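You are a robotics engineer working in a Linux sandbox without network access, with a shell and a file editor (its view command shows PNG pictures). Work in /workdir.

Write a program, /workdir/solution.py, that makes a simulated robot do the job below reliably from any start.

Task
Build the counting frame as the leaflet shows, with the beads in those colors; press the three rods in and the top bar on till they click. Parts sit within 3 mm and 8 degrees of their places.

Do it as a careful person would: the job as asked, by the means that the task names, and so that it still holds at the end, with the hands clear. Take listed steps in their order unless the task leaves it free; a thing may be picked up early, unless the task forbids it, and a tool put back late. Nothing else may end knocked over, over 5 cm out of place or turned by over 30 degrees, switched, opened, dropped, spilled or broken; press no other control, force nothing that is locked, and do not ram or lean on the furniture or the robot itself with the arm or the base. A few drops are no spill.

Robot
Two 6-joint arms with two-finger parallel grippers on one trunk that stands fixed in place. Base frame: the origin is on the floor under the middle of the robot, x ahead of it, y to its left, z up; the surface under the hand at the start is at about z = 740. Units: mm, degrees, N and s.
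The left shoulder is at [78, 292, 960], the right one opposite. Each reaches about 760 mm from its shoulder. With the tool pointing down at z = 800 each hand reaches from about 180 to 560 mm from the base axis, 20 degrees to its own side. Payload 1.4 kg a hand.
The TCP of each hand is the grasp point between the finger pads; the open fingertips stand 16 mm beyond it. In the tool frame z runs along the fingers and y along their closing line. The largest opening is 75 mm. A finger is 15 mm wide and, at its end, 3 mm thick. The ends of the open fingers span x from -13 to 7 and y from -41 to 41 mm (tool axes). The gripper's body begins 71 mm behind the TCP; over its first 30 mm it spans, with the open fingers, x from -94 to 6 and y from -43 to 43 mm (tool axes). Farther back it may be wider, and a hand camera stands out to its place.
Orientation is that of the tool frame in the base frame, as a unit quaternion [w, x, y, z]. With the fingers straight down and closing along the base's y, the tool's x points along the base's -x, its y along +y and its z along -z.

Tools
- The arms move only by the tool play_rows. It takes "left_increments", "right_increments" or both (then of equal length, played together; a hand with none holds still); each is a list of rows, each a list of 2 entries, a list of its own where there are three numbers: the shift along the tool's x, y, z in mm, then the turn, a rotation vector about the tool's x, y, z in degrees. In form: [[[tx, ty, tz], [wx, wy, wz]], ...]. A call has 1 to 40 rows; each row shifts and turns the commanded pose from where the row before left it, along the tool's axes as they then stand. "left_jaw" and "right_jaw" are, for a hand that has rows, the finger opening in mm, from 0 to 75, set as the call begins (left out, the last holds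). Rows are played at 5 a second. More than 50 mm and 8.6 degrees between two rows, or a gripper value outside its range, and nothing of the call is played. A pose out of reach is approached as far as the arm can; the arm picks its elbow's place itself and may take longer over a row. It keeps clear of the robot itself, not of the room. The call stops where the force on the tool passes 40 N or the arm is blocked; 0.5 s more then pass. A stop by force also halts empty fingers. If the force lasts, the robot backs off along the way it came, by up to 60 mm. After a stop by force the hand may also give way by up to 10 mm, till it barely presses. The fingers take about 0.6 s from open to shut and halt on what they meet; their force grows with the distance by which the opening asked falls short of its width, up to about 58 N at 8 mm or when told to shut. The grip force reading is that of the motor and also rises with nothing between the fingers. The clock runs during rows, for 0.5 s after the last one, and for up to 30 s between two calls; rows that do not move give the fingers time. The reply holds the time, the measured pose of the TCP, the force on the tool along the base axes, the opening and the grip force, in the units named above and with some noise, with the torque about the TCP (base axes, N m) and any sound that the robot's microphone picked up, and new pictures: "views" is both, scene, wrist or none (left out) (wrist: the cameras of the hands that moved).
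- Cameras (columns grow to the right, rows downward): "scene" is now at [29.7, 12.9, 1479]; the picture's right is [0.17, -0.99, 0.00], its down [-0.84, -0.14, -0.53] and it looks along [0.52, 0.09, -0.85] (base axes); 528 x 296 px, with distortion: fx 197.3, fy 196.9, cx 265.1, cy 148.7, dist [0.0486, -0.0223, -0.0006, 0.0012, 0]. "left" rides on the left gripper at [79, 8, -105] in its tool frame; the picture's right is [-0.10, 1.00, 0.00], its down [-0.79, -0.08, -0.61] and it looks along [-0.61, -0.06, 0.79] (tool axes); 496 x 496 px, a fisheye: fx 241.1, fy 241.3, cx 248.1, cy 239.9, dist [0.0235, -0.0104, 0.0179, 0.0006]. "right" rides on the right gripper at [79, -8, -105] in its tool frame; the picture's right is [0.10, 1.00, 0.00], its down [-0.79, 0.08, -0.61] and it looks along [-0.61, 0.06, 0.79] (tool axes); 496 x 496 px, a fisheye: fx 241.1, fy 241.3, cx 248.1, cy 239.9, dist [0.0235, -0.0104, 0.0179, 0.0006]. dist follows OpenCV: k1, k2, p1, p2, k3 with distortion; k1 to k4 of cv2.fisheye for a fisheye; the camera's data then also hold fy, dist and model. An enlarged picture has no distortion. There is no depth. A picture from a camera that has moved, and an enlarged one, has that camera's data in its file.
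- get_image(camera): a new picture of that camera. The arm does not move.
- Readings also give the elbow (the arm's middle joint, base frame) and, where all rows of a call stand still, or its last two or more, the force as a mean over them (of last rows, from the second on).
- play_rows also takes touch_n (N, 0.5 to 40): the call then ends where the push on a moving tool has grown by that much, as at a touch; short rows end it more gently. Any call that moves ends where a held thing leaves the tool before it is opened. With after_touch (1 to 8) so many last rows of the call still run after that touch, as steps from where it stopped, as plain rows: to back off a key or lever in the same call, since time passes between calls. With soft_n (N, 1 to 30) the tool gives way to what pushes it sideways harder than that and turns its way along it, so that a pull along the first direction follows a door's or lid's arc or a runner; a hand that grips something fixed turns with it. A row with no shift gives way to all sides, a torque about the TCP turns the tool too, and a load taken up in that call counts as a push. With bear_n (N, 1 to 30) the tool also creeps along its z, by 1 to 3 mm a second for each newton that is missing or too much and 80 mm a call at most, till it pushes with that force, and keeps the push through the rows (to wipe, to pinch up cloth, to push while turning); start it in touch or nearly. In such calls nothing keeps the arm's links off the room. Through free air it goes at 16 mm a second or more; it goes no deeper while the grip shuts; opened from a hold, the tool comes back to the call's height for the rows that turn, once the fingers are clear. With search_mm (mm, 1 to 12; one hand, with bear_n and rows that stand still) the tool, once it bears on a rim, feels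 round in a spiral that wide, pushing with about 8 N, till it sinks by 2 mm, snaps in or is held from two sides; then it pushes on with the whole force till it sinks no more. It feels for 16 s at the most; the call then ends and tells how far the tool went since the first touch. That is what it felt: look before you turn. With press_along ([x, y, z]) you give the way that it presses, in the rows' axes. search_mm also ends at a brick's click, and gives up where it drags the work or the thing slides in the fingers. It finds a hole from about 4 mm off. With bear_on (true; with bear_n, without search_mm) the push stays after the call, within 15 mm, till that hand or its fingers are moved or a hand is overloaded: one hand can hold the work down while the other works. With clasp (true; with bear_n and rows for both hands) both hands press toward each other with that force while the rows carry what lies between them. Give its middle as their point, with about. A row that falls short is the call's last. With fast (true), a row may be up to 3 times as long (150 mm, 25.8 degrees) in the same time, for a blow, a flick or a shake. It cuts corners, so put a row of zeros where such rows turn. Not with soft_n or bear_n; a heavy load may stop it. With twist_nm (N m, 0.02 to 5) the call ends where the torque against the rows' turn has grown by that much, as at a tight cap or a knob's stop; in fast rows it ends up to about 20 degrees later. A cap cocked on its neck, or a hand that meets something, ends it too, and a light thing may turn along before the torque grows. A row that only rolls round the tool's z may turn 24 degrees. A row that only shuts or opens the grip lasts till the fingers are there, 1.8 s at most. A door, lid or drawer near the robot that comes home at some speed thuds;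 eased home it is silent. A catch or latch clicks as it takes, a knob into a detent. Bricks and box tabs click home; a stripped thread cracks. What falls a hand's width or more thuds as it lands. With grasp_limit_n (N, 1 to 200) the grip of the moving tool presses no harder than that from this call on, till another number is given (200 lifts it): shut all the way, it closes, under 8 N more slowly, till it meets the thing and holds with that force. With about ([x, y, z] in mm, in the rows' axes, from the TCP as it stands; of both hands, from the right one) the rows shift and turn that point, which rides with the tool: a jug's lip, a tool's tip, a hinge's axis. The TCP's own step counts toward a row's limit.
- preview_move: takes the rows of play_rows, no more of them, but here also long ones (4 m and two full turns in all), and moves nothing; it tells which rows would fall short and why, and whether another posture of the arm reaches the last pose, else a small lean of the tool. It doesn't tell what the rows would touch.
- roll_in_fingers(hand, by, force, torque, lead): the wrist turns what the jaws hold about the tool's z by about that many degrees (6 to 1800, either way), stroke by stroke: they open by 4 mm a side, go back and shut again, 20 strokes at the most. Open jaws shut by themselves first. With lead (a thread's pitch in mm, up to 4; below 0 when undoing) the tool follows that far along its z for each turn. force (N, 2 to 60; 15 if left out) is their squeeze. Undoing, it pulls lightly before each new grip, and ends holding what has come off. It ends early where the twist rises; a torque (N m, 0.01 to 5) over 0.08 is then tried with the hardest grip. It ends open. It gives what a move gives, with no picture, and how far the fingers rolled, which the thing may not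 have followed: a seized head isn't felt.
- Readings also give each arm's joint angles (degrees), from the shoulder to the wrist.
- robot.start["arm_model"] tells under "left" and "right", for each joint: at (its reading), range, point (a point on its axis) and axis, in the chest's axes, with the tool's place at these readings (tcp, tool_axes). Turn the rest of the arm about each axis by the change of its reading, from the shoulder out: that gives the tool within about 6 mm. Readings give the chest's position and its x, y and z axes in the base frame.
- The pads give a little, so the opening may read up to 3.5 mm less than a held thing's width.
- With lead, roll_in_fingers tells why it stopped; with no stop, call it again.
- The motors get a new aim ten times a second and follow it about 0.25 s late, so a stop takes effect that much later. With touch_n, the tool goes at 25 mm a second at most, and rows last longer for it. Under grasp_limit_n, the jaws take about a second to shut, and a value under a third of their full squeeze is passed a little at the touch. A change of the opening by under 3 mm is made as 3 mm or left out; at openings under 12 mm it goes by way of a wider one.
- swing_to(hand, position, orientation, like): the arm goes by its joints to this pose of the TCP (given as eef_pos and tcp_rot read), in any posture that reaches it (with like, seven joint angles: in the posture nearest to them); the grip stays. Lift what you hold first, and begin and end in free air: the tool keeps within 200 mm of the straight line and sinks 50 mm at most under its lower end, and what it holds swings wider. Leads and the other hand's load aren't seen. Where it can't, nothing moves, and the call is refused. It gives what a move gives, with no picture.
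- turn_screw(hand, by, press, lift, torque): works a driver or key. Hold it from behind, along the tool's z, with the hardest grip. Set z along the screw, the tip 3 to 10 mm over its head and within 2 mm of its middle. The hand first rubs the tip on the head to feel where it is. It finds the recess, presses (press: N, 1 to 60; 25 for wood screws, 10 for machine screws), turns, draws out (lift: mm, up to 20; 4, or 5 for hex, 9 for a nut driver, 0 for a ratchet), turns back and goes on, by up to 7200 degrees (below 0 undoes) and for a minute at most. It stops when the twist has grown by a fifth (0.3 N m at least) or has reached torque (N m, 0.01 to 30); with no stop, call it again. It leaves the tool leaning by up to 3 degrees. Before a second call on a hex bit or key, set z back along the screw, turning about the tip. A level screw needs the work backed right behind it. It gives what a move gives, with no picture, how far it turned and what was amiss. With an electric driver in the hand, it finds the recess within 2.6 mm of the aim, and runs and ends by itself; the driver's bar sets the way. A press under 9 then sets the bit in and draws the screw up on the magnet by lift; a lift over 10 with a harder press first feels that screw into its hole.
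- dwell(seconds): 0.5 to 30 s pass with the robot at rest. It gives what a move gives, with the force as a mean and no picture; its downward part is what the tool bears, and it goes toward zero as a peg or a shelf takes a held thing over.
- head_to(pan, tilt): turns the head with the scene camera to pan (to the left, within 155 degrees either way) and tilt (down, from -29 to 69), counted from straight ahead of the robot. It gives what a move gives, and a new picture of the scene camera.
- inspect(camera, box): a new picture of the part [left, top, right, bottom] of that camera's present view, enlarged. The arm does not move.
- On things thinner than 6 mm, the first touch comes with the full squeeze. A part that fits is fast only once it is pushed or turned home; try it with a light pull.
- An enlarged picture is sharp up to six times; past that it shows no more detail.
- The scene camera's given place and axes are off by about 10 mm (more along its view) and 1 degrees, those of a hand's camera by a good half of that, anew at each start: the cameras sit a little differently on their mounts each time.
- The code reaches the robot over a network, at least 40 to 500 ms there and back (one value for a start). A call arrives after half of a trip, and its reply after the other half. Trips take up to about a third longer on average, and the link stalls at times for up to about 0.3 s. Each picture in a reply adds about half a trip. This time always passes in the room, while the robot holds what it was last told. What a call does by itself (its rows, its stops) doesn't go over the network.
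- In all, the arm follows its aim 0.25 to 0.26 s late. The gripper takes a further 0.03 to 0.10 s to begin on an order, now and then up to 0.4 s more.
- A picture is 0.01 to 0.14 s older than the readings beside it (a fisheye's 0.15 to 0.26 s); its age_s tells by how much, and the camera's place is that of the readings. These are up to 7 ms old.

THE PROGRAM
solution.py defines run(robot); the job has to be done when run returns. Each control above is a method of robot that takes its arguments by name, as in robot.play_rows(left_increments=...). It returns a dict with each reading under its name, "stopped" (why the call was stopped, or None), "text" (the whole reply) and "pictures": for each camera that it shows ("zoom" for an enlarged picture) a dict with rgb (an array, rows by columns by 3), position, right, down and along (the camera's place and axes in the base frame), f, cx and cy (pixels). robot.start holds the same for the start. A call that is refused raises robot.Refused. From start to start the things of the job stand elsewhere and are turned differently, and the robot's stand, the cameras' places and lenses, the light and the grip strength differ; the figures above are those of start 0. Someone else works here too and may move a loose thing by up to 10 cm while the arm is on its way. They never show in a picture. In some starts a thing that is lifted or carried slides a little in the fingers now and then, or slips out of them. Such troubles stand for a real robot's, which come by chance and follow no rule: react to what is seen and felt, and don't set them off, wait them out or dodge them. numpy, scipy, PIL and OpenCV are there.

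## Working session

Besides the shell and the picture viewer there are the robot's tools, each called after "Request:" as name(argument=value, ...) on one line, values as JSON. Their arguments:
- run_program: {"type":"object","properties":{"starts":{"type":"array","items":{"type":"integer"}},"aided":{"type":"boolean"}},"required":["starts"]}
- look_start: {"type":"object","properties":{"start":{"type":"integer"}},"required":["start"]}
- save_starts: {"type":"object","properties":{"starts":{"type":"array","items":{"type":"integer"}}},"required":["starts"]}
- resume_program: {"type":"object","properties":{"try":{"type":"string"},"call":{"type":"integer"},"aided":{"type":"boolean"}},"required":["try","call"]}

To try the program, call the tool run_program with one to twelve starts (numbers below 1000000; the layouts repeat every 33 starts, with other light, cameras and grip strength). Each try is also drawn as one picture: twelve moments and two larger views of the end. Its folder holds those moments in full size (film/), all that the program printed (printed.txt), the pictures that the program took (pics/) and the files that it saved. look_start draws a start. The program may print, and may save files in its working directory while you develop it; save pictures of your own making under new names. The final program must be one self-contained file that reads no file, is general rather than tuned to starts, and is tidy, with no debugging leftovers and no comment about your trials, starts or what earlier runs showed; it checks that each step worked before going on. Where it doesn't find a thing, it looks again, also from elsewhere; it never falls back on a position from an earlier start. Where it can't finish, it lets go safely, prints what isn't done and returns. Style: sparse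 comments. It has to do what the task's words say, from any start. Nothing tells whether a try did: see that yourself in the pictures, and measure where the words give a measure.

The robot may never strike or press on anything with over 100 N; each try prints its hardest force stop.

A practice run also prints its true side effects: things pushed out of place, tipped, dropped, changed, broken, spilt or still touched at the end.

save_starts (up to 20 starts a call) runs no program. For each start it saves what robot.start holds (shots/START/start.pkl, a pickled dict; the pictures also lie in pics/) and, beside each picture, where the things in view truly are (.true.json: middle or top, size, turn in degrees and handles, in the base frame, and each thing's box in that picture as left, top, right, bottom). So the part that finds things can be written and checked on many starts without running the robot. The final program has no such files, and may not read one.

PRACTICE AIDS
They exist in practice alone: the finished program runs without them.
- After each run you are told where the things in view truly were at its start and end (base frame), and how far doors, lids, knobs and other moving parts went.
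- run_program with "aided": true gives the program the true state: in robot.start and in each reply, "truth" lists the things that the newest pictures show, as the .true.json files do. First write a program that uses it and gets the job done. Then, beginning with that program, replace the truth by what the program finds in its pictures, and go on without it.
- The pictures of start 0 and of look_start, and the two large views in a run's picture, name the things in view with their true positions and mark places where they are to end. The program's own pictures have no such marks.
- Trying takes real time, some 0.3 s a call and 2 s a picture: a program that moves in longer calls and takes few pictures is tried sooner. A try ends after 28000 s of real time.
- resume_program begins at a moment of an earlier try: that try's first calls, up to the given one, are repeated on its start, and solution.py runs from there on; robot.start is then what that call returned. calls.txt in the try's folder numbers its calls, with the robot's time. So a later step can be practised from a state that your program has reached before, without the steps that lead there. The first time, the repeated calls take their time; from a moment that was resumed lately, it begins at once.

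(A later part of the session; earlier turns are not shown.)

```bash
cd /workdir && cat src/d_models.py src/e_arm.py
```

```text
# ---------------------------------------------------------------- the kit and the gripper

PLATE, SHOULDER, NECK, POST_TOP = 24.0, 101.0, 140.0, 152.0
PITCH, POST_X, DOT_Y = 42.0, 80.0, -31.0
ROD, FERRULE, ROD_FOOT = 138.0, 14.5, 9.3
RACK_PITCH, RACK_FLOOR, RACK_TOP = 44.0, 5.0, 26.0
COLUMNS = ("red", "blue", "green")
HALF_HEIGHT = {"bead": 8.0, "beam": 6.0, "bar": 8.5, "rod": ROD / 2, "foot": 0.0, "rack": 0.0}


class Model:
    """Edges to see it by, solids that hide things, and balls that fill it."""

    def __init__(self, edges, solids, balls=(), blur=0.25):
        self.edges, self.solids, self.blur = edges, [Solid(s) for s in solids], blur
        self.balls = np.vstack(balls) if len(balls) else np.zeros((0, 4))
        points = np.vstack([e.points for e in edges])
        self.centre = (points.min(0) + points.max(0)) / 2
        self.radius = norm(points - self.centre, axis=1).max()

    def balls_at(self, T):
        return np.c_[carry(T, self.balls[:, :3]), self.balls[:, 3]]


def joined(parts):
    """One model of several, each given by its kind and its pose."""
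    edges, solids, balls = [], [], []
    for kind, T in parts:
        edges += [e.moved(T, len(solids)) for e in MODELS[kind].edges]
        solids += [carry(T, s.points) for s in MODELS[kind].solids]
        balls.append(MODELS[kind].balls_at(T))
    return Model(edges, solids, balls)


def balls_in(low, high, r=5.0):
    spans = [np.linspace(a + r, b - r, int(np.ceil((b - a - 2 * r) / 9)) + 1)
             for a, b in zip(low, high)]
    P = block(spans[0], spans[1], spans[2][-1:])
    return np.c_[P, np.full(len(P), r + 0.5)]


def balls_up(x, z0, z1, r):
    z = np.linspace(z0 + r, z1 - r, int((z1 - z0) / 6))
    return np.c_[np.full(len(z), x), np.zeros(len(z)), z, np.full(len(z), r + 0.5)]


def bead_model(colour):
    arc = np.linspace(0, np.pi / 2, 5)
    profile = [(12 + 5 * np.sin(a), s * (3 + 5 * np.cos(a))) for s in (-1, 1) for a in arc]
    edges = [Edge(lathe(profile, n=48), colour)]
    edges += [Edge(circle(6.5, s * 6.7), colour, facing=s * UP, hole=True) for s in (-1, 1)]
    solid = lathe([(14, -8), (17, -4), (17, 4), (14, 8)], n=12)
    return Model(edges, [solid], [np.c_[circle(9, 0, n=8), np.full(8, 8.5)]])


def rod_model(wood="tan", metal="brass", blur=0.25):
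    h = ROD / 2
    profile, joint = [(6, -h), (6, h - 4), (3.5, h)], FERRULE - h
    edges = [Edge(lathe(profile), wood, heights=(joint + 1, h + 1), dense=1.5),
             Edge(lathe([(6, -h), (6, joint)]), metal, heights=(-h - 1, joint - 0.5), dense=2)]
    return Model(edges, [lathe(profile, n=8)], [balls_up(0, -h, h, 6)], blur)


def beam_model():
    edges = []
    for s in (-1, 1):
        edges.append(Edge(oblong(95, 14, 6 * s), "white", facing=s * UP, dense=2))
        for x, r in ((-POST_X, 8.5), (-PITCH, 6.5), (0, 6.5), (PITCH, 6.5), (POST_X, 8.5)):
            edges.append(Edge(circle(r, 6 * s, x), "white", facing=s * UP, hole=True))
    return Model(edges, [block((-95, 95), (-14, 14), (-6, 6))],
                 [balls_in((-95, -14, -6), (95, 14, 6))])


def bar_model():
    body = block((-95, 95), (-14, 14), (-8.5, 8.5))
    return Model([Edge(body, "orange", dense=2.5)], [body],
                 [balls_in((-95, -14, -8.5), (95, 14, 8.5))])


def rack_model():
    body = block((-62, 62), (-18, 18), (0, RACK_TOP))
    return Model([Edge(body, "brown", dense=2)], [body],
                 [balls_in((-62, -18, 0), (62, 18, RACK_TOP))])


def foot_model():
    edges = [Edge(block((-100, 100), (-45, 45), (9, PLATE)), "tan", dense=2)]
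    solids = [block((-100, 100), (-45, 45), (0, PLATE))]
    balls = [balls_in((-100, -45, 0), (100, 45, PLATE))]
    for x in (-POST_X, POST_X):
        for r, z0, z1 in ((10, PLATE, SHOULDER), (8, SHOULDER, NECK), (5, NECK, POST_TOP)):
            profile = [(r, z0), (r, z1 - 1), (r - 1, z1)]
            span = (z0 + (1 if z0 > PLATE else -1), z1 + (1 if z1 == POST_TOP else -2))
            edges.append(Edge(lathe(profile, x), "brown", len(solids), heights=span))
            solids.append(lathe(profile[:2], x, n=10))
            balls.append(balls_up(x, z0 - r, z1 + r / 3, r))
    for i, colour in enumerate(COLUMNS):
        x = (i - 1) * PITCH
        edges.append(Edge(circle(6.25, PLATE, x), "tan", facing=UP, hole=True))
        edges.append(Edge(circle(6.8, PLATE, x, DOT_Y), colour, facing=UP))
    return Model(edges, solids, balls)


def finger_parts(gap):
    """Tip, middle and root of both fingers; a section is z, least x, inner y and thickness."""
    sections = [(16, -4.1, 0, 2.8), (-8, -24.3, 0.5, 7.7), (-45, -57.4, 4.5, 21.8), (-63, -94, 3, 27)]
    corners = [np.array([[x, y, z], [7.8, 0, z], [7.8, t, z], [x, y + 2.5, z]])
               for z, x, y, t in sections]
    return [(np.vstack(corners[i:i + 2]) + [0, gap / 2, 0]) * [1, s, 1]
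            for s in (-1, 1) for i in range(3)]


def finger_model(gap):
    spans = [(-7, 30), (-44, -9), None] * 2
    return Model([Edge(p, "black", heights=s, dense=2)
                  for p, s in zip(finger_parts(gap), spans) if s], [])


@functools.cache
def hand_solids(hand, gap):
    """Fingers, palm, motor and wrist, and last the camera's stalk and the camera."""
    wide = max(44, gap / 2 + 27)
    camera = frame((86, 8 * SIDE[hand], -115), spin(1, -38))
    return [Solid(p) for p in finger_parts(gap) + [
        block((-94, 8), (-wide, wide), (-63, -76)),
        block((-94, 6), (-44, 44), (-76, -96)),
        lathe([(33, -96), (33, -200)], -44, n=10),
        block((-20, 80), (-9, 9), (-109, -121)),
        carry(camera, block((-13, 13), (-13, 13), (-13, 13)))]]


MODELS = {"rod": rod_model(), "beam": beam_model(), "bar": bar_model(), "rack": rack_model(),
          "foot": foot_model(), "loose rod": rod_model("warm", "warm", 0.8),
          **{c: bead_model(c) for c in COLUMNS + ("yellow",)}}


# ---------------------------------------------------------------- arms

DOWN = np.diag([-1.0, 1.0, -1.0])
UPPER, FORE, KINK = 264.0, np.hypot(245, 60), np.degrees(np.arctan2(60, 245))
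LIMITS = np.array([[-148, 173], [-88, 118], [2, 155], [-88, 88], [2, 178], [-118, 118]], float)
FRICTION = np.array([[0.25, 0.17, 0.15, 0.36, 0.36, 0.33], [0, 0.068, 0.08, 0.23, 0.16, 0]])
BACKLASH = np.array([0.19, 0.08, 0.05, 0.06, 0.08, 0.12])
STIFFNESS = np.radians([80, 80, 80, 10, 10, 10])
STILL = [[0, 0, 0], [0, 0, 0]]
GIVE = 0.6  # mm by which the readings sink for each newton that the tool bears

# an arm's unknowns: joint offsets, sag under its weight, seat of its base and camera, and the rest
OFFSETS, SAG, BASE, MOUNT, REST = (slice(i, i + 6) for i in range(0, 30, 6))
WOBBLE = np.array([0.7, 0.7, 0.7, 0.18, 0.18, 0.18])
ERROR_MEAN = np.r_[0, 0.4, 0.4, 0, 0, 0, 0, 0.05, -0.06, 0.6, 1.5, 0, 0, 0, -2, 0, -1.1, 0, np.zeros(12)]
ERROR_SPREAD = np.r_[1.5, 0.6, 0.8, 3.5, 2.5, 3, 0.01, 0.04, 0.1, 0.25, 0.5, 0.01,
                     18, 7, 5, 0.3, 0.4, 1.8, 4, 4, 8, 0.5, 0.5, 0.5, WOBBLE]
MOST_MISREAD = 9.0


class Trouble(Exception):
    """A step did not go as it should."""


def chain(hand, q):
    """The tool's pose, and the shoulder, elbow and two wrist points."""
    s = SIDE[hand]
    R = spin(2, -s * q[0])
    points = [np.array([60, 300 * s, 960]) + R[:, 0] * 20]
    for angle, link in ((q[1], (0, 0, UPPER)), (q[2] - 90, (245, 0, 60)), (q[3] - 90, (0, 0, -74))):
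        R = R @ spin(1, angle)
        points.append(points[-1] + R @ link)
    R = R @ spin(0, s * (q[4] - 90)) @ spin(2, s * q[5])
    return frame(points[-1] + R @ (-44, 0, -166.3), R @ DOWN), points


def solve(hand, T):
    """Joint angles for a pose, and the reach to spare (below zero where there is none)."""
    s = SIDE[hand]
    w = T[:3, 3] - 166.3 * T[:3, 2] - 44 * T[:3, 0] - (60, 300 * s, 960)
    yaw = np.degrees(np.arctan2(w[1], w[0]))
    M = spin(2, -yaw) @ T[:3, :3] @ DOWN
    pitch = np.arctan2(M[0, 2], M[2, 2])
    r, z = np.hypot(w[0], w[1]) - 20 + 74 * np.sin(pitch), w[2] + 74 * np.cos(pitch)
    span = np.hypot(r, z)
    d = np.clip(span, 30, UPPER + FORE - 1e-6)
    lift = np.degrees(np.arctan2(r, z) - np.arccos((UPPER**2 + d * d - FORE**2) / (2 * UPPER * d)))
    bend = 180 + KINK - np.degrees(np.arccos((UPPER**2 + FORE**2 - d * d) / (2 * UPPER * FORE)))
    q = np.array([-s * yaw, lift, bend, np.degrees(pitch) - lift - bend + 180,
                  90 - s * np.degrees(np.arcsin(np.clip(M[1, 2], -1, 1))),
                  s * np.degrees(np.arctan2(M[1, 0], M[1, 1]))])
    room = min((q - LIMITS[:, 0]).min(), (LIMITS[:, 1] - q).min())
    return q, min(UPPER + FORE - span, 4 * (room - 3))


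def mechanics(hand, q, about=(0, 0, 0)):
    """A point of the tool, its motion for a degree of each joint, and the torques of the arm's weight."""
    T, p = chain(hand, q)
    s, point = SIDE[hand], carry(T, about)
    out = spin(2, -s * q[0])
    axes = np.array([-s * UP, *[out[:, 1]] * 3, s * out @ spin(1, q[1:4].sum() - 180)[:, 0], -s * T[:3, 2]])
    levers = np.cross(axes, point - np.array([(60, 300 * s, 960), *p, p[3]]))
    masses = np.array([1.1, 0.95, 0.4, 0.9])[:, None] * 9.81e-3
    centres = np.array(p[1:] + [carry(T, (-44, 0, -130))])
    pitching = [((centres[i:] - p[i]) * masses[i:]).sum(0) @ out[:, 0] for i in range(3)]
    rolling = -s * masses[3, 0] * ((centres[3] - p[3]) @ out[:, 1])
    return point, np.hstack([np.radians(levers), axes]).T, np.array([0, *pitching, rolling, 0])


def misreading(hand, q, x):
    """How far the joints truly stand from their readings."""
    point, J, weight = mechanics(hand, q)
    shift, twist = np.split(x[BASE], 2)
    motion = np.r_[shift + np.cross(np.radians(twist), point - (60, 300 * SIDE[hand], 960)), twist]
    seated = np.linalg.solve(J.T @ J + 1e-4 * np.eye(6), J.T @ motion)
    return x[OFFSETS] + x[SAG] * weight + seated / max(1, np.abs(seated).max() / MOST_MISREAD)


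def bending(hand, q, force, about):
    """How far past q the joints must aim for a point of the tool to push with this force."""
    return np.degrees(mechanics(hand, q, about)[1][:3].T @ force) / 1000 / STIFFNESS


def tool_turn(yaw, tilt):
    """Fingers down and closing level, leaning by tilt toward the heading yaw."""
    return spin(2, yaw) @ spin(1, -tilt) @ DOWN


def pose_read(reply, hand):
    w, x, y, z = reply[hand + "_tcp_rot"]
    return frame(reply[hand + "_eef_pos"], Rotation.from_quat([x, y, z, w]).as_matrix())


class Belief:
    """One Gaussian over the errors of arms and cameras and the places of things."""

    def __init__(self):
        self.x, self.P = np.zeros(0), np.zeros((0, 0))

    def add(self, spread):
        n, k = len(self.x), len(spread)
        self.x, self.P = np.r_[self.x, np.zeros(k)], np.pad(self.P, (0, k))
        index = np.arange(n, n + k)
        self.forget(index, spread)
        return index

    def forget(self, index, spread, keep=0.0):
        self.x[index] *= keep
        self.P[index] *= keep
        self.P[:, index] *= keep
        self.P[index, index] += (1 - keep**2) * np.square(spread)

    def surprise(self, index, J, r):
        S = J @ self.P[np.ix_(index, index)] @ J.T + np.eye(len(r))
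        return r @ np.linalg.solve(S, r)

    def update(self, index, J, r):
        """Takes in that J times the change of x[index] is r, with unit noise."""
        PJ = self.P[:, index] @ J.T
        K = PJ @ np.linalg.inv(J @ PJ[index] + np.eye(len(r)))
        self.x += K @ r
        self.P -= K @ PJ.T
        self.P = (self.P + self.P.T) / 2


class Head:
    name, held, grey = "scene", None, None

    def __init__(self, belief):
        self.belief, self.index = belief, belief.add([7, 7, 14, 0.8, 0.8, 0.8])

    def camera(self, read, x):
        return read @ step(x)


class Arm:
    """One arm. Its poses are true ones: the readings put right by what the camera has shown."""

    def __init__(self, name, robot, belief):
        self.name, self.robot, self.belief = name, robot, belief
        self.index = belief.add(ERROR_SPREAD)
        belief.x[self.index] = ERROR_MEAN
        self.expect_true_ahead()
        self.nominal = inv(pose_read(robot.start, name)) @ camera_read(robot.start["pictures"][name])
        self.command = self.q = solve(name, pose_read(robot.start, name))[0]
        self.grey = self.held = self.goal = self.strain = self.way_out = None
        self.clicks = self.tries = 0
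        self.lag, self.slack, self.trail = np.zeros(6), np.zeros(6), []
        self.take_in(robot.start)

    def expect_true_ahead(self):
        """The readings of the TCP are nearly true straight ahead of the shoulder."""
        for reach, z in ((300, 800), (440, 880)):
            T = frame((reach, 300 * SIDE[self.name], z), DOWN)
            q, x = solve(self.name, T)[0], self.belief.x[self.index]
            J = [(self.tool(q, x + 0.01 * e) - self.tool(q, x))[:3, 3] / 0.01 for e in np.eye(len(x))]
            self.belief.update(self.index, np.transpose(J) / 2, (T - self.tool(q, x))[:3, 3] / 2)

    def take_in(self, reply):
        """Takes the readings, less the backlash that the way here has taken up."""
        q = solve(self.name, pose_read(reply, self.name))[0]
        trail = np.array([self.q + self.slack] + (self.trail or [q]))
        trail += np.outer(np.linspace(0, 1, len(trail)), q - trail[-1])
        for change in np.diff(trail, axis=0):
            self.slack = np.clip(self.slack + change, -BACKLASH, BACKLASH)
        self.belief.forget(self.index[REST], WOBBLE, np.exp(-norm(q - self.slack - self.q) / 25))
        self.q, self.reply, self.trail = q - self.slack, reply, []
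        self.gap = max(reply[self.name + "_gripper_width"], 0.0)

    def tool(self, q, x):
        return chain(self.name, q + misreading(self.name, q, x))[0] @ step(x[REST])

    def camera(self, read, x):
        q = solve(self.name, read @ inv(self.nominal))[0] - self.slack
        return self.tool(q, x) @ self.mount(x)

    def mount(self, x):
        return self.nominal @ step(x[MOUNT])

    @property
    def pose(self):
        return self.tool(self.q, self.belief.x[self.index])

    def joints(self, T, rounds=4):
        """The readings at which the tool truly is at T, and the reach to spare."""
        x = self.belief.x[self.index]
        true, spare = solve(self.name, T @ inv(step(x[REST])))
        q = true
        for _ in range(rounds if spare > -10 else 0):
            q = true - misreading(self.name, np.maximum(q, (-180, -180, KINK + 4, -180, 4, -180)), x)
        return q, min(spare, 4 * min((q - LIMITS[:, 0]).min() - 2, (LIMITS[:, 1] - q).min() - 2),
                      spare + 4 * min(min(q[2], true[2]) - KINK - 8, 0))

    def band(self, q):
        """How far the command leads each joint as it moves."""
        return BACKLASH + FRICTION[0] + FRICTION[1] * np.abs(mechanics(self.name, q)[2])

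    def rows_through(self, qs, bends=None):
        """Rows through these readings, each led by the lag that friction will cause."""
        if self.strain is None:
            self.goal = self.q
        last, rows = chain(self.name, self.command)[0], []
        for i, q in enumerate(qs):
            band = self.band(q)
            self.lag = np.clip(self.lag + 4 * (q - self.goal), -band, band)
            self.goal, self.strain = q, None if bends is None else bends[i]
            self.command = q + self.lag + (0 if bends is None else bends[i])
            self.trail.append(q)
            aim = chain(self.name, self.command)[0]
            size = step_of(inv(last) @ aim)
            n = int(max(norm(size[:3]) / 48, norm(size[3:]) / 8.3)) + 1
            for T in [between(last, aim, (k + 1) / n) for k in range(n)]:
                v = step_of(inv(last) @ T)
                rows.append([v[:3].tolist(), v[3:].tolist()])
                last = T
        return rows

    def go(self, qs, jaw=None, free=False):
        """Moves through these readings; what it misses by corrects the idea of the commanded pose."""
        self.play(self.rows_through(qs) + [STILL] * (3 if free else 1), jaw)
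        short, band = self.goal - self.q, self.band(self.goal)
        gross = free * (short - np.clip(short, -band - 0.2, band + 0.2))
        fine = (short - gross) * (np.abs(self.lag) > band - 0.02)
        size = norm(mechanics(self.name, self.q)[1][:3] @ fine)
        self.command = self.command - gross - 0.35 * fine / max(1, size / 5)

    def press(self, stages, about=(0, 0, 0)):
        """Goes through stages of pose, force at a point of the tool, and rows to get there."""
        q = self.q if self.strain is None else self.goal
        bend, qs, bends = np.zeros(6) if self.strain is None else self.strain, [], []
        for T, force, rows in stages:
            q1 = self.joints(T)[0]
            bend1 = bending(self.name, q1, np.array(force, float), about)
            qs += list(np.linspace(q, q1, rows + 1)[1:])
            bends += list(np.linspace(bend, bend1, rows + 1)[1:])
            q, bend = q1, bend1
        self.play(self.rows_through(qs, bends))

    def play(self, rows, jaw=None):
        options = {} if jaw is None else {self.name + "_jaw": float(np.clip(jaw, 0, 75))}
        for i in range(0, len(rows), 40):
            reply = self.robot.play_rows(**{self.name + "_increments": rows[i:i + 40]}, **options)
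            self.clicks += any(sound in str(reply.get("heard")) for sound in ("click", "snap"))
            why = reply["stopped"] or next((v for key, v in reply.items() if "out of reach" in key), None)
            if why:
                self.trail = []
                self.take_in(reply)
                self.command, self.lag, self.strain = self.q, np.zeros(6), None
                raise Trouble(f"the {self.name} arm stopped: {why}")
        self.take_in(reply)

    def wait(self, rows=3, jaw=None):
        self.play([STILL] * rows, jaw)

    def line(self, T, pace=12.0):
        """Goes straight to T by so many mm a row."""
        start = self.pose
        size = step_of(inv(start) @ T)
        n = int(max(norm(size[:3]) / pace, norm(size[3:]) / 4)) + 1
        self.go([self.joints(between(start, T, s))[0] for s in [*np.arange(1, n) / n, 1 - 0.25 / n, 1]])

    def bearing(self):
        """The upward force on the tool, as a mean at rest."""
        self.wait(4)
        return self.reply[self.name + "_force"][2]

    def grips(self, thing):
        return -4.5 < self.gap - WIDTH[thing.shape] < 2.5

    def miss(self, T, about=(0, 0, 0)):
        return carry(T, about) - carry(self.pose, about)
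```

```bash
cd /workdir && cat src/f_world.py
```

```text
# ---------------------------------------------------------------- what is where

BEADS = {"red": 4, "blue": 4, "green": 4, "yellow": 3}
BOXES = {"foot": ("tan", 200, 90, PLATE), "rack": ("brown", 124, 44, 20),
         "beam": ("white", 190, 28, 12), "bar": ("orange", 190, 32, 15), "rod": ("tan", ROD - FERRULE, 11, 6)}
FRESH = (40, 40, 0.4, 0.3, 0.3, 10)
TUMBLED = (40, 40, 4, 12, 12, 12)
FIXED = (0.01,) * 6
SET_DOWN = (4, 4, 0.4, 0.3, 0.3, 3)
LEAFLET_SLOPE = 0.45
SCENE = block((190, 800), (-580, 460), (TABLE,))


def half_height(kind):
    return HALF_HEIGHT["bead" if kind in BEADS else kind]


def lying(kind, x, y, yaw=0.0):
    if kind == "rod":
        return frame((x, y, TABLE + 6), spin(2, yaw) @ spin(1, 90))
    return flat(x, y, TABLE + half_height(kind), yaw)


def resting(kind, T, level=TABLE):
    return raised(T, level - carry(T, MODELS[kind].solids[0].points)[:, 2].min())


def heading_of(v):
    return np.degrees(np.arctan2(v[1], v[0]))


def seat_for(kind, column=1, level=0):
    z = {"rod": ROD_FOOT + ROD / 2, "beam": SHOULDER + 6, "yellow": SHOULDER + 20,
         "bar": NECK + 8.5}.get(kind, PLATE + 8 + 16 * level)
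    return frame(((column - 1) * PITCH, 0, z))


def slot(i):
    return frame(((i - 1) * RACK_PITCH, 0, RACK_FLOOR + ROD / 2))


class Thing:
    """A part with its pose in the base frame or in that of the hand or part that holds it."""

    def __init__(self, kind, belief):
        self.kind, self.belief, self.index = kind, belief, belief.add(np.ones(6))
        self.shape = "bead" if kind in BEADS else kind
        self.base = self.holder = self.last = None
        self.model, self.parts = MODELS.get(kind), []

    def put(self, T, spread=FIXED, holder=None):
        holders = [h for h in (self.holder, holder) if isinstance(h, Thing)]
        self.base, self.holder = T, holder
        if self.kind == "rod":
            self.model = MODELS["rod" if holder else "loose rod"]
        self.belief.forget(self.index, FIXED)
        if T is not None:
            self.loosen(spread)
        for h in holders:
            h.parts = [t for t in h.parts if t is not self] + [self] * (h is holder)
            h.model = joined([(h.kind, np.eye(4))] + [(t.kind, t.base) for t in h.parts])

    def lose(self):
        self.last = self.pose[:3, 3]
        self.put(None)

    def loosen(self, spread):
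        """Adds doubt: along the thing's own axes if it is held, else along those of the base."""
        R = np.kron(np.eye(2), np.eye(3) if self.holder else self.base[:3, :3])
        self.belief.P[np.ix_(self.index, self.index)] += R.T @ np.diag(np.square(spread)) @ R

    def pin(self, point, T, place, axes, most):
        """Learns that a point of it was at this place of a frame T, along these axes, if that is credible."""
        T = inv(T) @ self.own
        N, miss = T[axes, :3], (place - carry(T, point))[axes]
        note("pin" + ",".join(f"{v:.1f}" for v in miss)) #dbg
        if norm(miss) < most:
            self.belief.update(self.index, np.c_[N, np.radians(np.cross(point, N))] / 0.4, miss / 0.4)

    @property
    def own(self):
        return self.base @ step(self.belief.x[self.index])

    @property
    def pose(self):
        return self.holder.pose @ self.own if self.holder else self.own


class World:
    def __init__(self, robot):
        self.robot, self.belief = robot, Belief()
        self.head = Head(self.belief)
        self.arms = [Arm(name, robot, self.belief) for name in HANDS]
        kinds = list(BOXES) + ["rod"] * 2 + [c for c, n in BEADS.items() for _ in range(n)]
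        self.things = [Thing(kind, self.belief) for kind in kinds]
        self.foot, self.rack = self.things[:2]
        self.fingers = Thing("fingers", self.belief)
        for i, rod in enumerate(t for t in self.things if t.kind == "rod"):
            rod.put(slot(i), holder=self.rack)
        self.clutter, self.ground, self.hints, self.doubted = np.zeros((0, 4)), np.zeros((0, 2)), [], []

    def placed(self, kind=None):
        """What is known to be on the table itself."""
        return [t for t in self.things
                if t.base is not None and not t.holder and kind in (None, t.kind)]

    def lost(self, kind=None):
        return [t for t in self.things if t.base is None and kind in (None, t.kind)]

    def balls(self, *without):
        return np.vstack([t.model.balls_at(t.pose) for t in self.placed() if t not in without]
                         + [self.clutter])

    # ------------------------------------------------------------ looking

    def photo(self, eye, box=None):
        if box is None:
            data = self.robot.get_image(camera=eye.name)["pictures"][eye.name]
        else:
            data = self.robot.inspect(camera=eye.name, box=[int(v) for v in box])["pictures"]["zoom"]
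        if eye.grey is None:
            eye.grey = grey_of(data["rgb"])
        return self.placed_picture(eye, Picture(data, eye.grey))

    def placed_picture(self, eye, pic):
        pic.pose = eye.camera(pic.read, self.belief.x[eye.index])
        return pic

    def relation(self, eye, pic, thing):
        """A thing's pose in the camera's frame, and how that changes with the unknowns."""
        index, n = np.r_[eye.index, thing.index], len(eye.index)

        def seen(x):
            camera = eye.mount(x[:n]) if thing.holder is eye else eye.camera(pic.read, x[:n])
            return inv(camera) @ thing.base @ step(x[n:])

        x = self.belief.x[index]
        T = seen(x)
        J = [step_of(inv(T) @ seen(x + 0.01 * e)) / 0.01 for e in np.eye(len(x))]
        return T, np.transpose(J), index

    def screens(self, eye, pic, thing, T):
        """The solids that may hide a thing that lies at T in the camera's frame."""
        camera = self.placed_picture(eye, pic).pose
        groups = [(t.model.solids, inv(t.pose) @ camera, 0.8)
                  for t in self.placed() + [eye.held] if t and t is not thing]
        if eye is not self.head and thing is not self.fingers:
            groups.append((hand_solids(eye.name, round(eye.gap))[:7], eye.mount(self.belief.x[eye.index]), 0.8))
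        aim, near = carry(T, thing.model.centre), []
        wide = np.arcsin(min(1.0, (thing.model.radius + 10) / norm(aim)))
        for solids, to_solid, margin in groups:
            for solid in solids:
                c = carry(inv(to_solid), solid.centre)
                apart = np.arccos(np.clip(unit(c) @ unit(aim), -1, 1))
                if (apart < wide + np.arcsin(min(1.0, solid.radius / norm(c)))
                        and norm(c) - solid.radius < norm(aim) + thing.model.radius):
                    near.append((solid, to_solid, margin))
        return near

    def sight(self, eye, pics, thing, least=0.5, restarts=0):
        """Fits a thing about where it is believed to be and, if it is there, learns from that."""
        T, J, index = self.relation(eye, pics[0], thing)
        S = J @ self.belief.P[np.ix_(index, index)] @ J.T
        doubt = np.sqrt(np.diag(S))
        lever = 0 if thing.kind in BEADS else np.radians(norm(doubt[3:])) * thing.model.radius / 2
        reach = np.clip(2.5 * np.hypot(doubt[:3].max(), lever), 4, 14)
        cover = 4 * S + np.diag([0.5, 0.5, 0.5, 0.1, 0.1, 0.1])
        screens = self.screens(eye, pics[0], thing, T)
        fit = Fit(pics, thing.model, T, cover, screens, reach)
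        for start in np.random.default_rng(0).multivariate_normal(np.zeros(6), cover / 2, restarts):
            if fit.share < 0.7:
                other = Fit(pics, thing.model, T, cover, screens, 0.6 * reach, start)
                fit = other if other.share > max(fit.share + 0.05, 0.6) else fit
        if fit.share < least or fit.count < 12:
            return None
        W, r = fit.finding([0.2 + norm(T[:3, 3]) / 1000] * 3 + [1.0 if thing.kind in BEADS else 0.2] * 3)
        if self.belief.surprise(index, W @ J, r) > 40:
            return None
        self.belief.update(index, W @ J, r)
        return fit

    def sight_fingers(self, arm, pics):
        self.fingers.model = finger_model(arm.gap)
        self.fingers.put(np.eye(4), (0.3, 0.3, 0.3, 0.1, 0.1, 0.1), arm)
        return self.sight(arm, pics, self.fingers, 0.55, 40)

    def hidden(self, eye, pic, thing):
        T = self.relation(eye, pic, thing)[0]
        free, shown = (len(visible_edges(pic, thing.model, T, screens)[0])
                       for screens in ((), self.screens(eye, pic, thing, T)))
        return shown <= 0.6 * free

    def shows_seated(self, arm, pics, kind, seat):
        """Whether a part of this kind is at this seat of the frame; None if that can't be seen."""
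        camera = self.placed_picture(arm, pics[0]).pose
        T = inv(camera) @ self.foot.pose @ seat
        others = joined([("foot", np.eye(4))] + [(t.kind, t.base) for t in self.foot.parts
                                                 if not np.allclose(t.base, seat)])
        screens = [(solid, inv(self.foot.pose) @ camera, 0.3) for solid in others.solids]
        screens += [(solid, arm.mount(self.belief.x[arm.index]), 0.8)
                    for solid in hand_solids(arm.name, round(arm.gap))[:7]]
        if kind not in BEADS:
            fit = Fit(pics, MODELS[kind], T, np.diag(np.square([0.7, 0.7, 5, 1, 2, 0.5])), screens, 7)
            off = step_of(inv(T) @ fit.pose)
            if fit.share < .75 or abs(off[2]) + 1.4 * abs(off[4]) > 2: note(f"seat {fit.share:.2f}/{fit.count}", off[[2, 4]]) #dbg
            return fit.share > 0.5 and abs(off[2]) + 1.4 * abs(off[4]) < 3.5 if fit.count or fit.share else None
        toward = unit(inv(T)[:3, 3] * (1, 1, 0))
        P = carry(T, [17 * spin(2, a) @ toward + z * UP for a in (-10, 0, 10) for z in (-2, 0, 2)])
        for solid, to_solid, margin in screens:
            P = P[~solid.hides(to_solid[:3, 3], carry(to_solid, P), margin)] if len(P) else P
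        uv = pics[-1].pixels(P)
        uv = uv[pics[-1].shows(uv)]
        if len(uv) < 5:
            return None
        match = pics[-1].likeness(pics[-1].sample(uv[None]), kind).mean()
        if match < .8: note(f"seat {match:.2f}") #dbg
        return match > 0.45

    def in_view(self, pic, within=330):
        """The things that a picture shows, nearest first."""
        centres = [(carry(inv(pic.pose) @ t.pose, t.model.centre), t) for t in self.placed()]
        return [t for c, t in sorted(centres, key=lambda pair: norm(pair[0]))
                if 0 < c[2] and norm(c) < within and pic.shows(pic.pixels(c), 30)]

    def get_bearings(self, arm, pic):
        """Puts a rough idea of the camera's place right by the pattern of the beads."""
        view, pairs = TopView([self.placed_picture(arm, pic)]), []
        beads = [t for t in self.in_view(pic, 480) if t.kind in BEADS]
        spots = {c: view.discs(c) for c in BEADS}
        index, n = np.concatenate([arm.index] + [t.index for t in beads]), len(arm.index)
        for k, bead in enumerate(beads):
            T, J, _ = self.relation(arm, pic, bead)
            across = aligning(UP, unit(T[:3, 3]))[:, :2].T
            H = np.zeros((2, len(index)))
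            H[:, :n], H[:, n + 6 * k:n + 6 * k + 6] = np.split(across @ T[:3, :3] @ J[:3] / 3, [n], 1)
            for spot in spots[bead.kind]:
                ray = unit(carry(inv(pic.pose), spot[:3, 3]))
                pairs.append((k, H, across @ ray * norm(T[:3, 3]) / 3))
        if not pairs:
            return 0
        owner, H, r = (np.array(x) for x in zip(*pairs))
        P, best = self.belief.P[np.ix_(index, index)], (0, [])
        for first in range(len(pairs)):
            x, C, taken, score, i = np.zeros(len(index)), P, [], 0.0, first
            while True:
                S = H @ C @ H.transpose(0, 2, 1) + np.eye(2)
                miss = r - H @ x
                far = np.sum(miss * np.linalg.solve(S, miss[..., None])[..., 0], 1)
                far[np.isin(owner, owner[taken])] = np.inf
                i = far.argmin() if taken else i
                if far[i] > 12:
                    break
                K = C @ H[i].T @ np.linalg.inv(S[i])
                x, C = x + K @ miss[i], C - K @ H[i] @ C
                taken, score = taken + [i], score + 12 - far[i]
            best = max(best, (score, taken))
        if len(best[1]) >= 3:
            self.belief.update(index, np.vstack(H[best[1]]), np.concatenate(r[best[1]]))
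        return len(best[1])

    # ------------------------------------------------------------ finding

    def try_at(self, eye, pics, thing, T, spread):
        guess = inv(self.placed_picture(eye, pics[0]).pose) @ T
        tilt = max(2, spread[3])
        cover = np.diag(np.square([8, 8, 8, tilt + 2 * (thing.kind == "rod"), tilt, 4]))
        return Fit(pics, thing.model, guess, cover, self.screens(eye, pics[0], thing, guess), 9)

    def places_for(self, kind, view):
        if kind in BEADS:
            return view.discs(kind)
        colour, length, width, top = BOXES[kind]
        places = [lying(kind, x, y, yaw + half) for x, y, yaw in view.oblongs(colour, length, width, TABLE + top)
                  for half in ((0,) if kind in ("beam", "bar") else (0, 180))]
        if kind == "foot":
            return [shifted(T, (x, 0, 0)) for T in places for x in ((0, 12, 24) if self.foot.parts else (0,))]
        if kind != "rod":
            return places
        return ([T @ frame(-UP * z) for T in places for z in (0, 10)]
                + [rack.pose @ slot(i) for rack in self.placed("rack") for i in range(3)])

    def tumbles(self, kind, T, eye):
        """Other ways than flat at T in which a fallen part could lie, on the same line of sight."""
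        if kind in BEADS:
            leans = [(lean, way) for lean in (35, 65) for way in range(0, 360, 60)]
            leans += [(90, way) for way in range(0, 180, 30)]
            ways = [(resting(kind, frame(T[:3, 3], spin(2, way) @ spin(1, lean))), TUMBLED) for lean, way in leans]
        else:
            ways = [(raised(T, z), TUMBLED) for z in (5, 13)]
        ways += [(raised(T, z), FRESH) for z in (12, 17, PLATE)]
        return [(shifted(W, (eye - T[:3, 3]) * (1, 1, 0) * (W - T)[2, 3] / (eye[2] - T[2, 3])), spread)
                for W, spread in ways]

    def is_taken(self, T):
        return any(solid.distance(carry(inv(t.pose), T[:3, 3])) < (8 if t.kind in BEADS else 2)
                   for t in self.placed() for solid in t.model.solids)

    def is_near(self, T):
        """Whether a place is in or close to where the kit was laid out."""
        return not len(self.ground) or norm(self.ground - T[:2, 3], axis=1).min() < 130

    def candidates(self, eye, pics, view, kind):
        """Poses that a lost part may have, best first, with their spread, match, and whether it is sure."""
        lasts = [t.last for t in self.lost(kind) if t.last is not None]
        thing, found = self.lost(kind)[0], []
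        for place in self.places_for(kind, view):
            far = min([norm(place[:2, 3] - p[:2]) for p in lasts], default=0)
            doubted = eye is self.head and any(norm(place[:2, 3] - p[:2]) < 25 for p in self.doubted)
            ways = [(place, FRESH)]
            if lasts and far < 300 and eye is not self.head and kind not in ("foot", "rack"):
                ways += self.tumbles(kind, place, pics[0].pose[:3, 3])
            for T, spread in ways:
                fit = self.try_at(eye, pics, thing, T, spread)
                share = fit.share - (T is not place) * (0.06 + abs((pics[0].pose @ fit.pose - T)[2, 3]) / 200)
                sure = (share > 0.74 - len(thing.parts) / 200 and fit.count >= (18 if kind in BEADS else 40) and not doubted
                        and (kind != "rod" or lean_of(T) < 20 or shows_ferrule(pics, fit.pose)))
                if share > 0.4:
                    found.append((T, spread, share * fit.count**0.3 - max(0, far - 120) / 500, sure))
        return sorted(found, key=lambda candidate: -candidate[2])

    def find(self, eye, pics):
        """Looks anywhere on the table for the things that have no known place."""
        view = TopView([self.placed_picture(eye, pic) for pic in pics])
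        for kind in filter(self.lost, [*BOXES, *BEADS]):
            self.placed_picture(eye, pics[0])
            for T, spread, match, sure in self.candidates(eye, pics, view, kind):
                if self.is_taken(T) or not self.lost(kind):
                    continue
                thing = min(self.lost(kind), key=lambda t: 200 if t.last is None else norm(t.last[:2] - T[:2, 3]))
                if sure:
                    thing.put(T, spread)
                    if self.sight(eye, pics, thing, 0.6):
                        if thing.last is not None: note("found", kind, thing.pose[:3, 3].round(), round(lean_of(thing.pose))) #dbg
                        continue
                    thing.put(None)
                if eye is self.head and all(norm(T[:3, 3] - hint[2]) > 30 for hint in self.hints) and self.is_near(T):
                    self.hints.append((match, kind, T[:3, 3]))

    def doubt(self, thing):
        """Gives up a thing's place; only a hand's camera may find a part there again."""
        thing.lose()
        self.doubted.append(thing.last)

    def scene_pictures(self):
        whole = self.photo(self.head)
        uv = whole.project(SCENE)
        low, high = np.maximum(uv.min(0), 0), np.minimum(uv.max(0), whole.size)
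        size = (high - low) / (3, 2)
        corners = [low + size * (i, j) for i in range(3) for j in range(2)]
        return whole, [self.photo(self.head, np.r_[np.maximum(c - 3, 0), np.minimum(c + size + 3, whole.size)])
                       for c in corners]

    def map_clutter(self, whole):
        """Fills with balls all that the scene camera can't tell from standing on the table."""
        rgb = self.placed_picture(self.head, whole).rgb
        grid = block(np.arange(150, 900, 8), np.arange(-620, 621, 8), (TABLE,)).reshape(94, -1, 3)

        def at(image, z):
            uv = whole.project(grid + UP * z).astype(np.float32)
            return cv2.remap(image.astype(np.float32), uv, None, cv2.INTER_NEAREST)

        rgb = rgb / np.median(at(rgb, 0)[25:60, 45:110], (0, 1))
        s, v = cv2.cvtColor(rgb, cv2.COLOR_RGB2HSV)[..., 1], rgb[..., 0]
        odd = ((s > 0.36) | (v < 0.4) | (v > 1.2)).astype(np.uint8)
        for thing in self.placed():
            for solid in thing.model.solids:
                outline = cv2.convexHull(whole.project(carry(thing.pose, solid.points)).round().astype(np.int32))
                cv2.fillConvexPoly(odd, outline, 0)
                cv2.polylines(odd, [outline], True, 0, 4)
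        bare = at((s < 0.33) & (v > 0.7) & (v < 1.2), 0) > 0
        odd = cv2.morphologyEx(odd, cv2.MORPH_CLOSE, np.ones((5, 5), np.uint8))
        odd = cv2.morphologyEx(odd, cv2.MORPH_OPEN, np.ones((2, 2), np.uint8))
        layers = np.arange(4, 330, 12)
        filled = np.logical_and.accumulate([at(odd, z) > 0 for z in layers]) & (np.cumsum(bare, 0) >= 4)
        leaflet = cv2.dilate(filled[17].astype(np.uint8), np.ones((15, 5), np.uint8))
        balls = []
        for z, here, above in zip(layers, filled, filled[1:]):
            inside = cv2.erode(here.astype(np.uint8), np.ones((3, 3), np.uint8)) > 0
            skin = here & ~(inside & above | (z > 40) & (np.cumsum(here, 0) > 6))
            balls.append(grid[skin] + UP * z + np.outer(leaflet[skin], (LEAFLET_SLOPE * z, 0, 0)))
        P = np.vstack(balls)
        self.clutter = np.c_[P, np.full(len(P), 6.0)]
        if len(self.placed()) > 10 and not len(self.ground):
            hull = ConvexHull(np.vstack([t.model.balls_at(t.pose)[:, :2] for t in self.placed()])).equations
            self.ground = grid[(grid[..., :2] @ hull[:, :2].T + hull[:, 2]).max(-1) < 0][:, :2]
```

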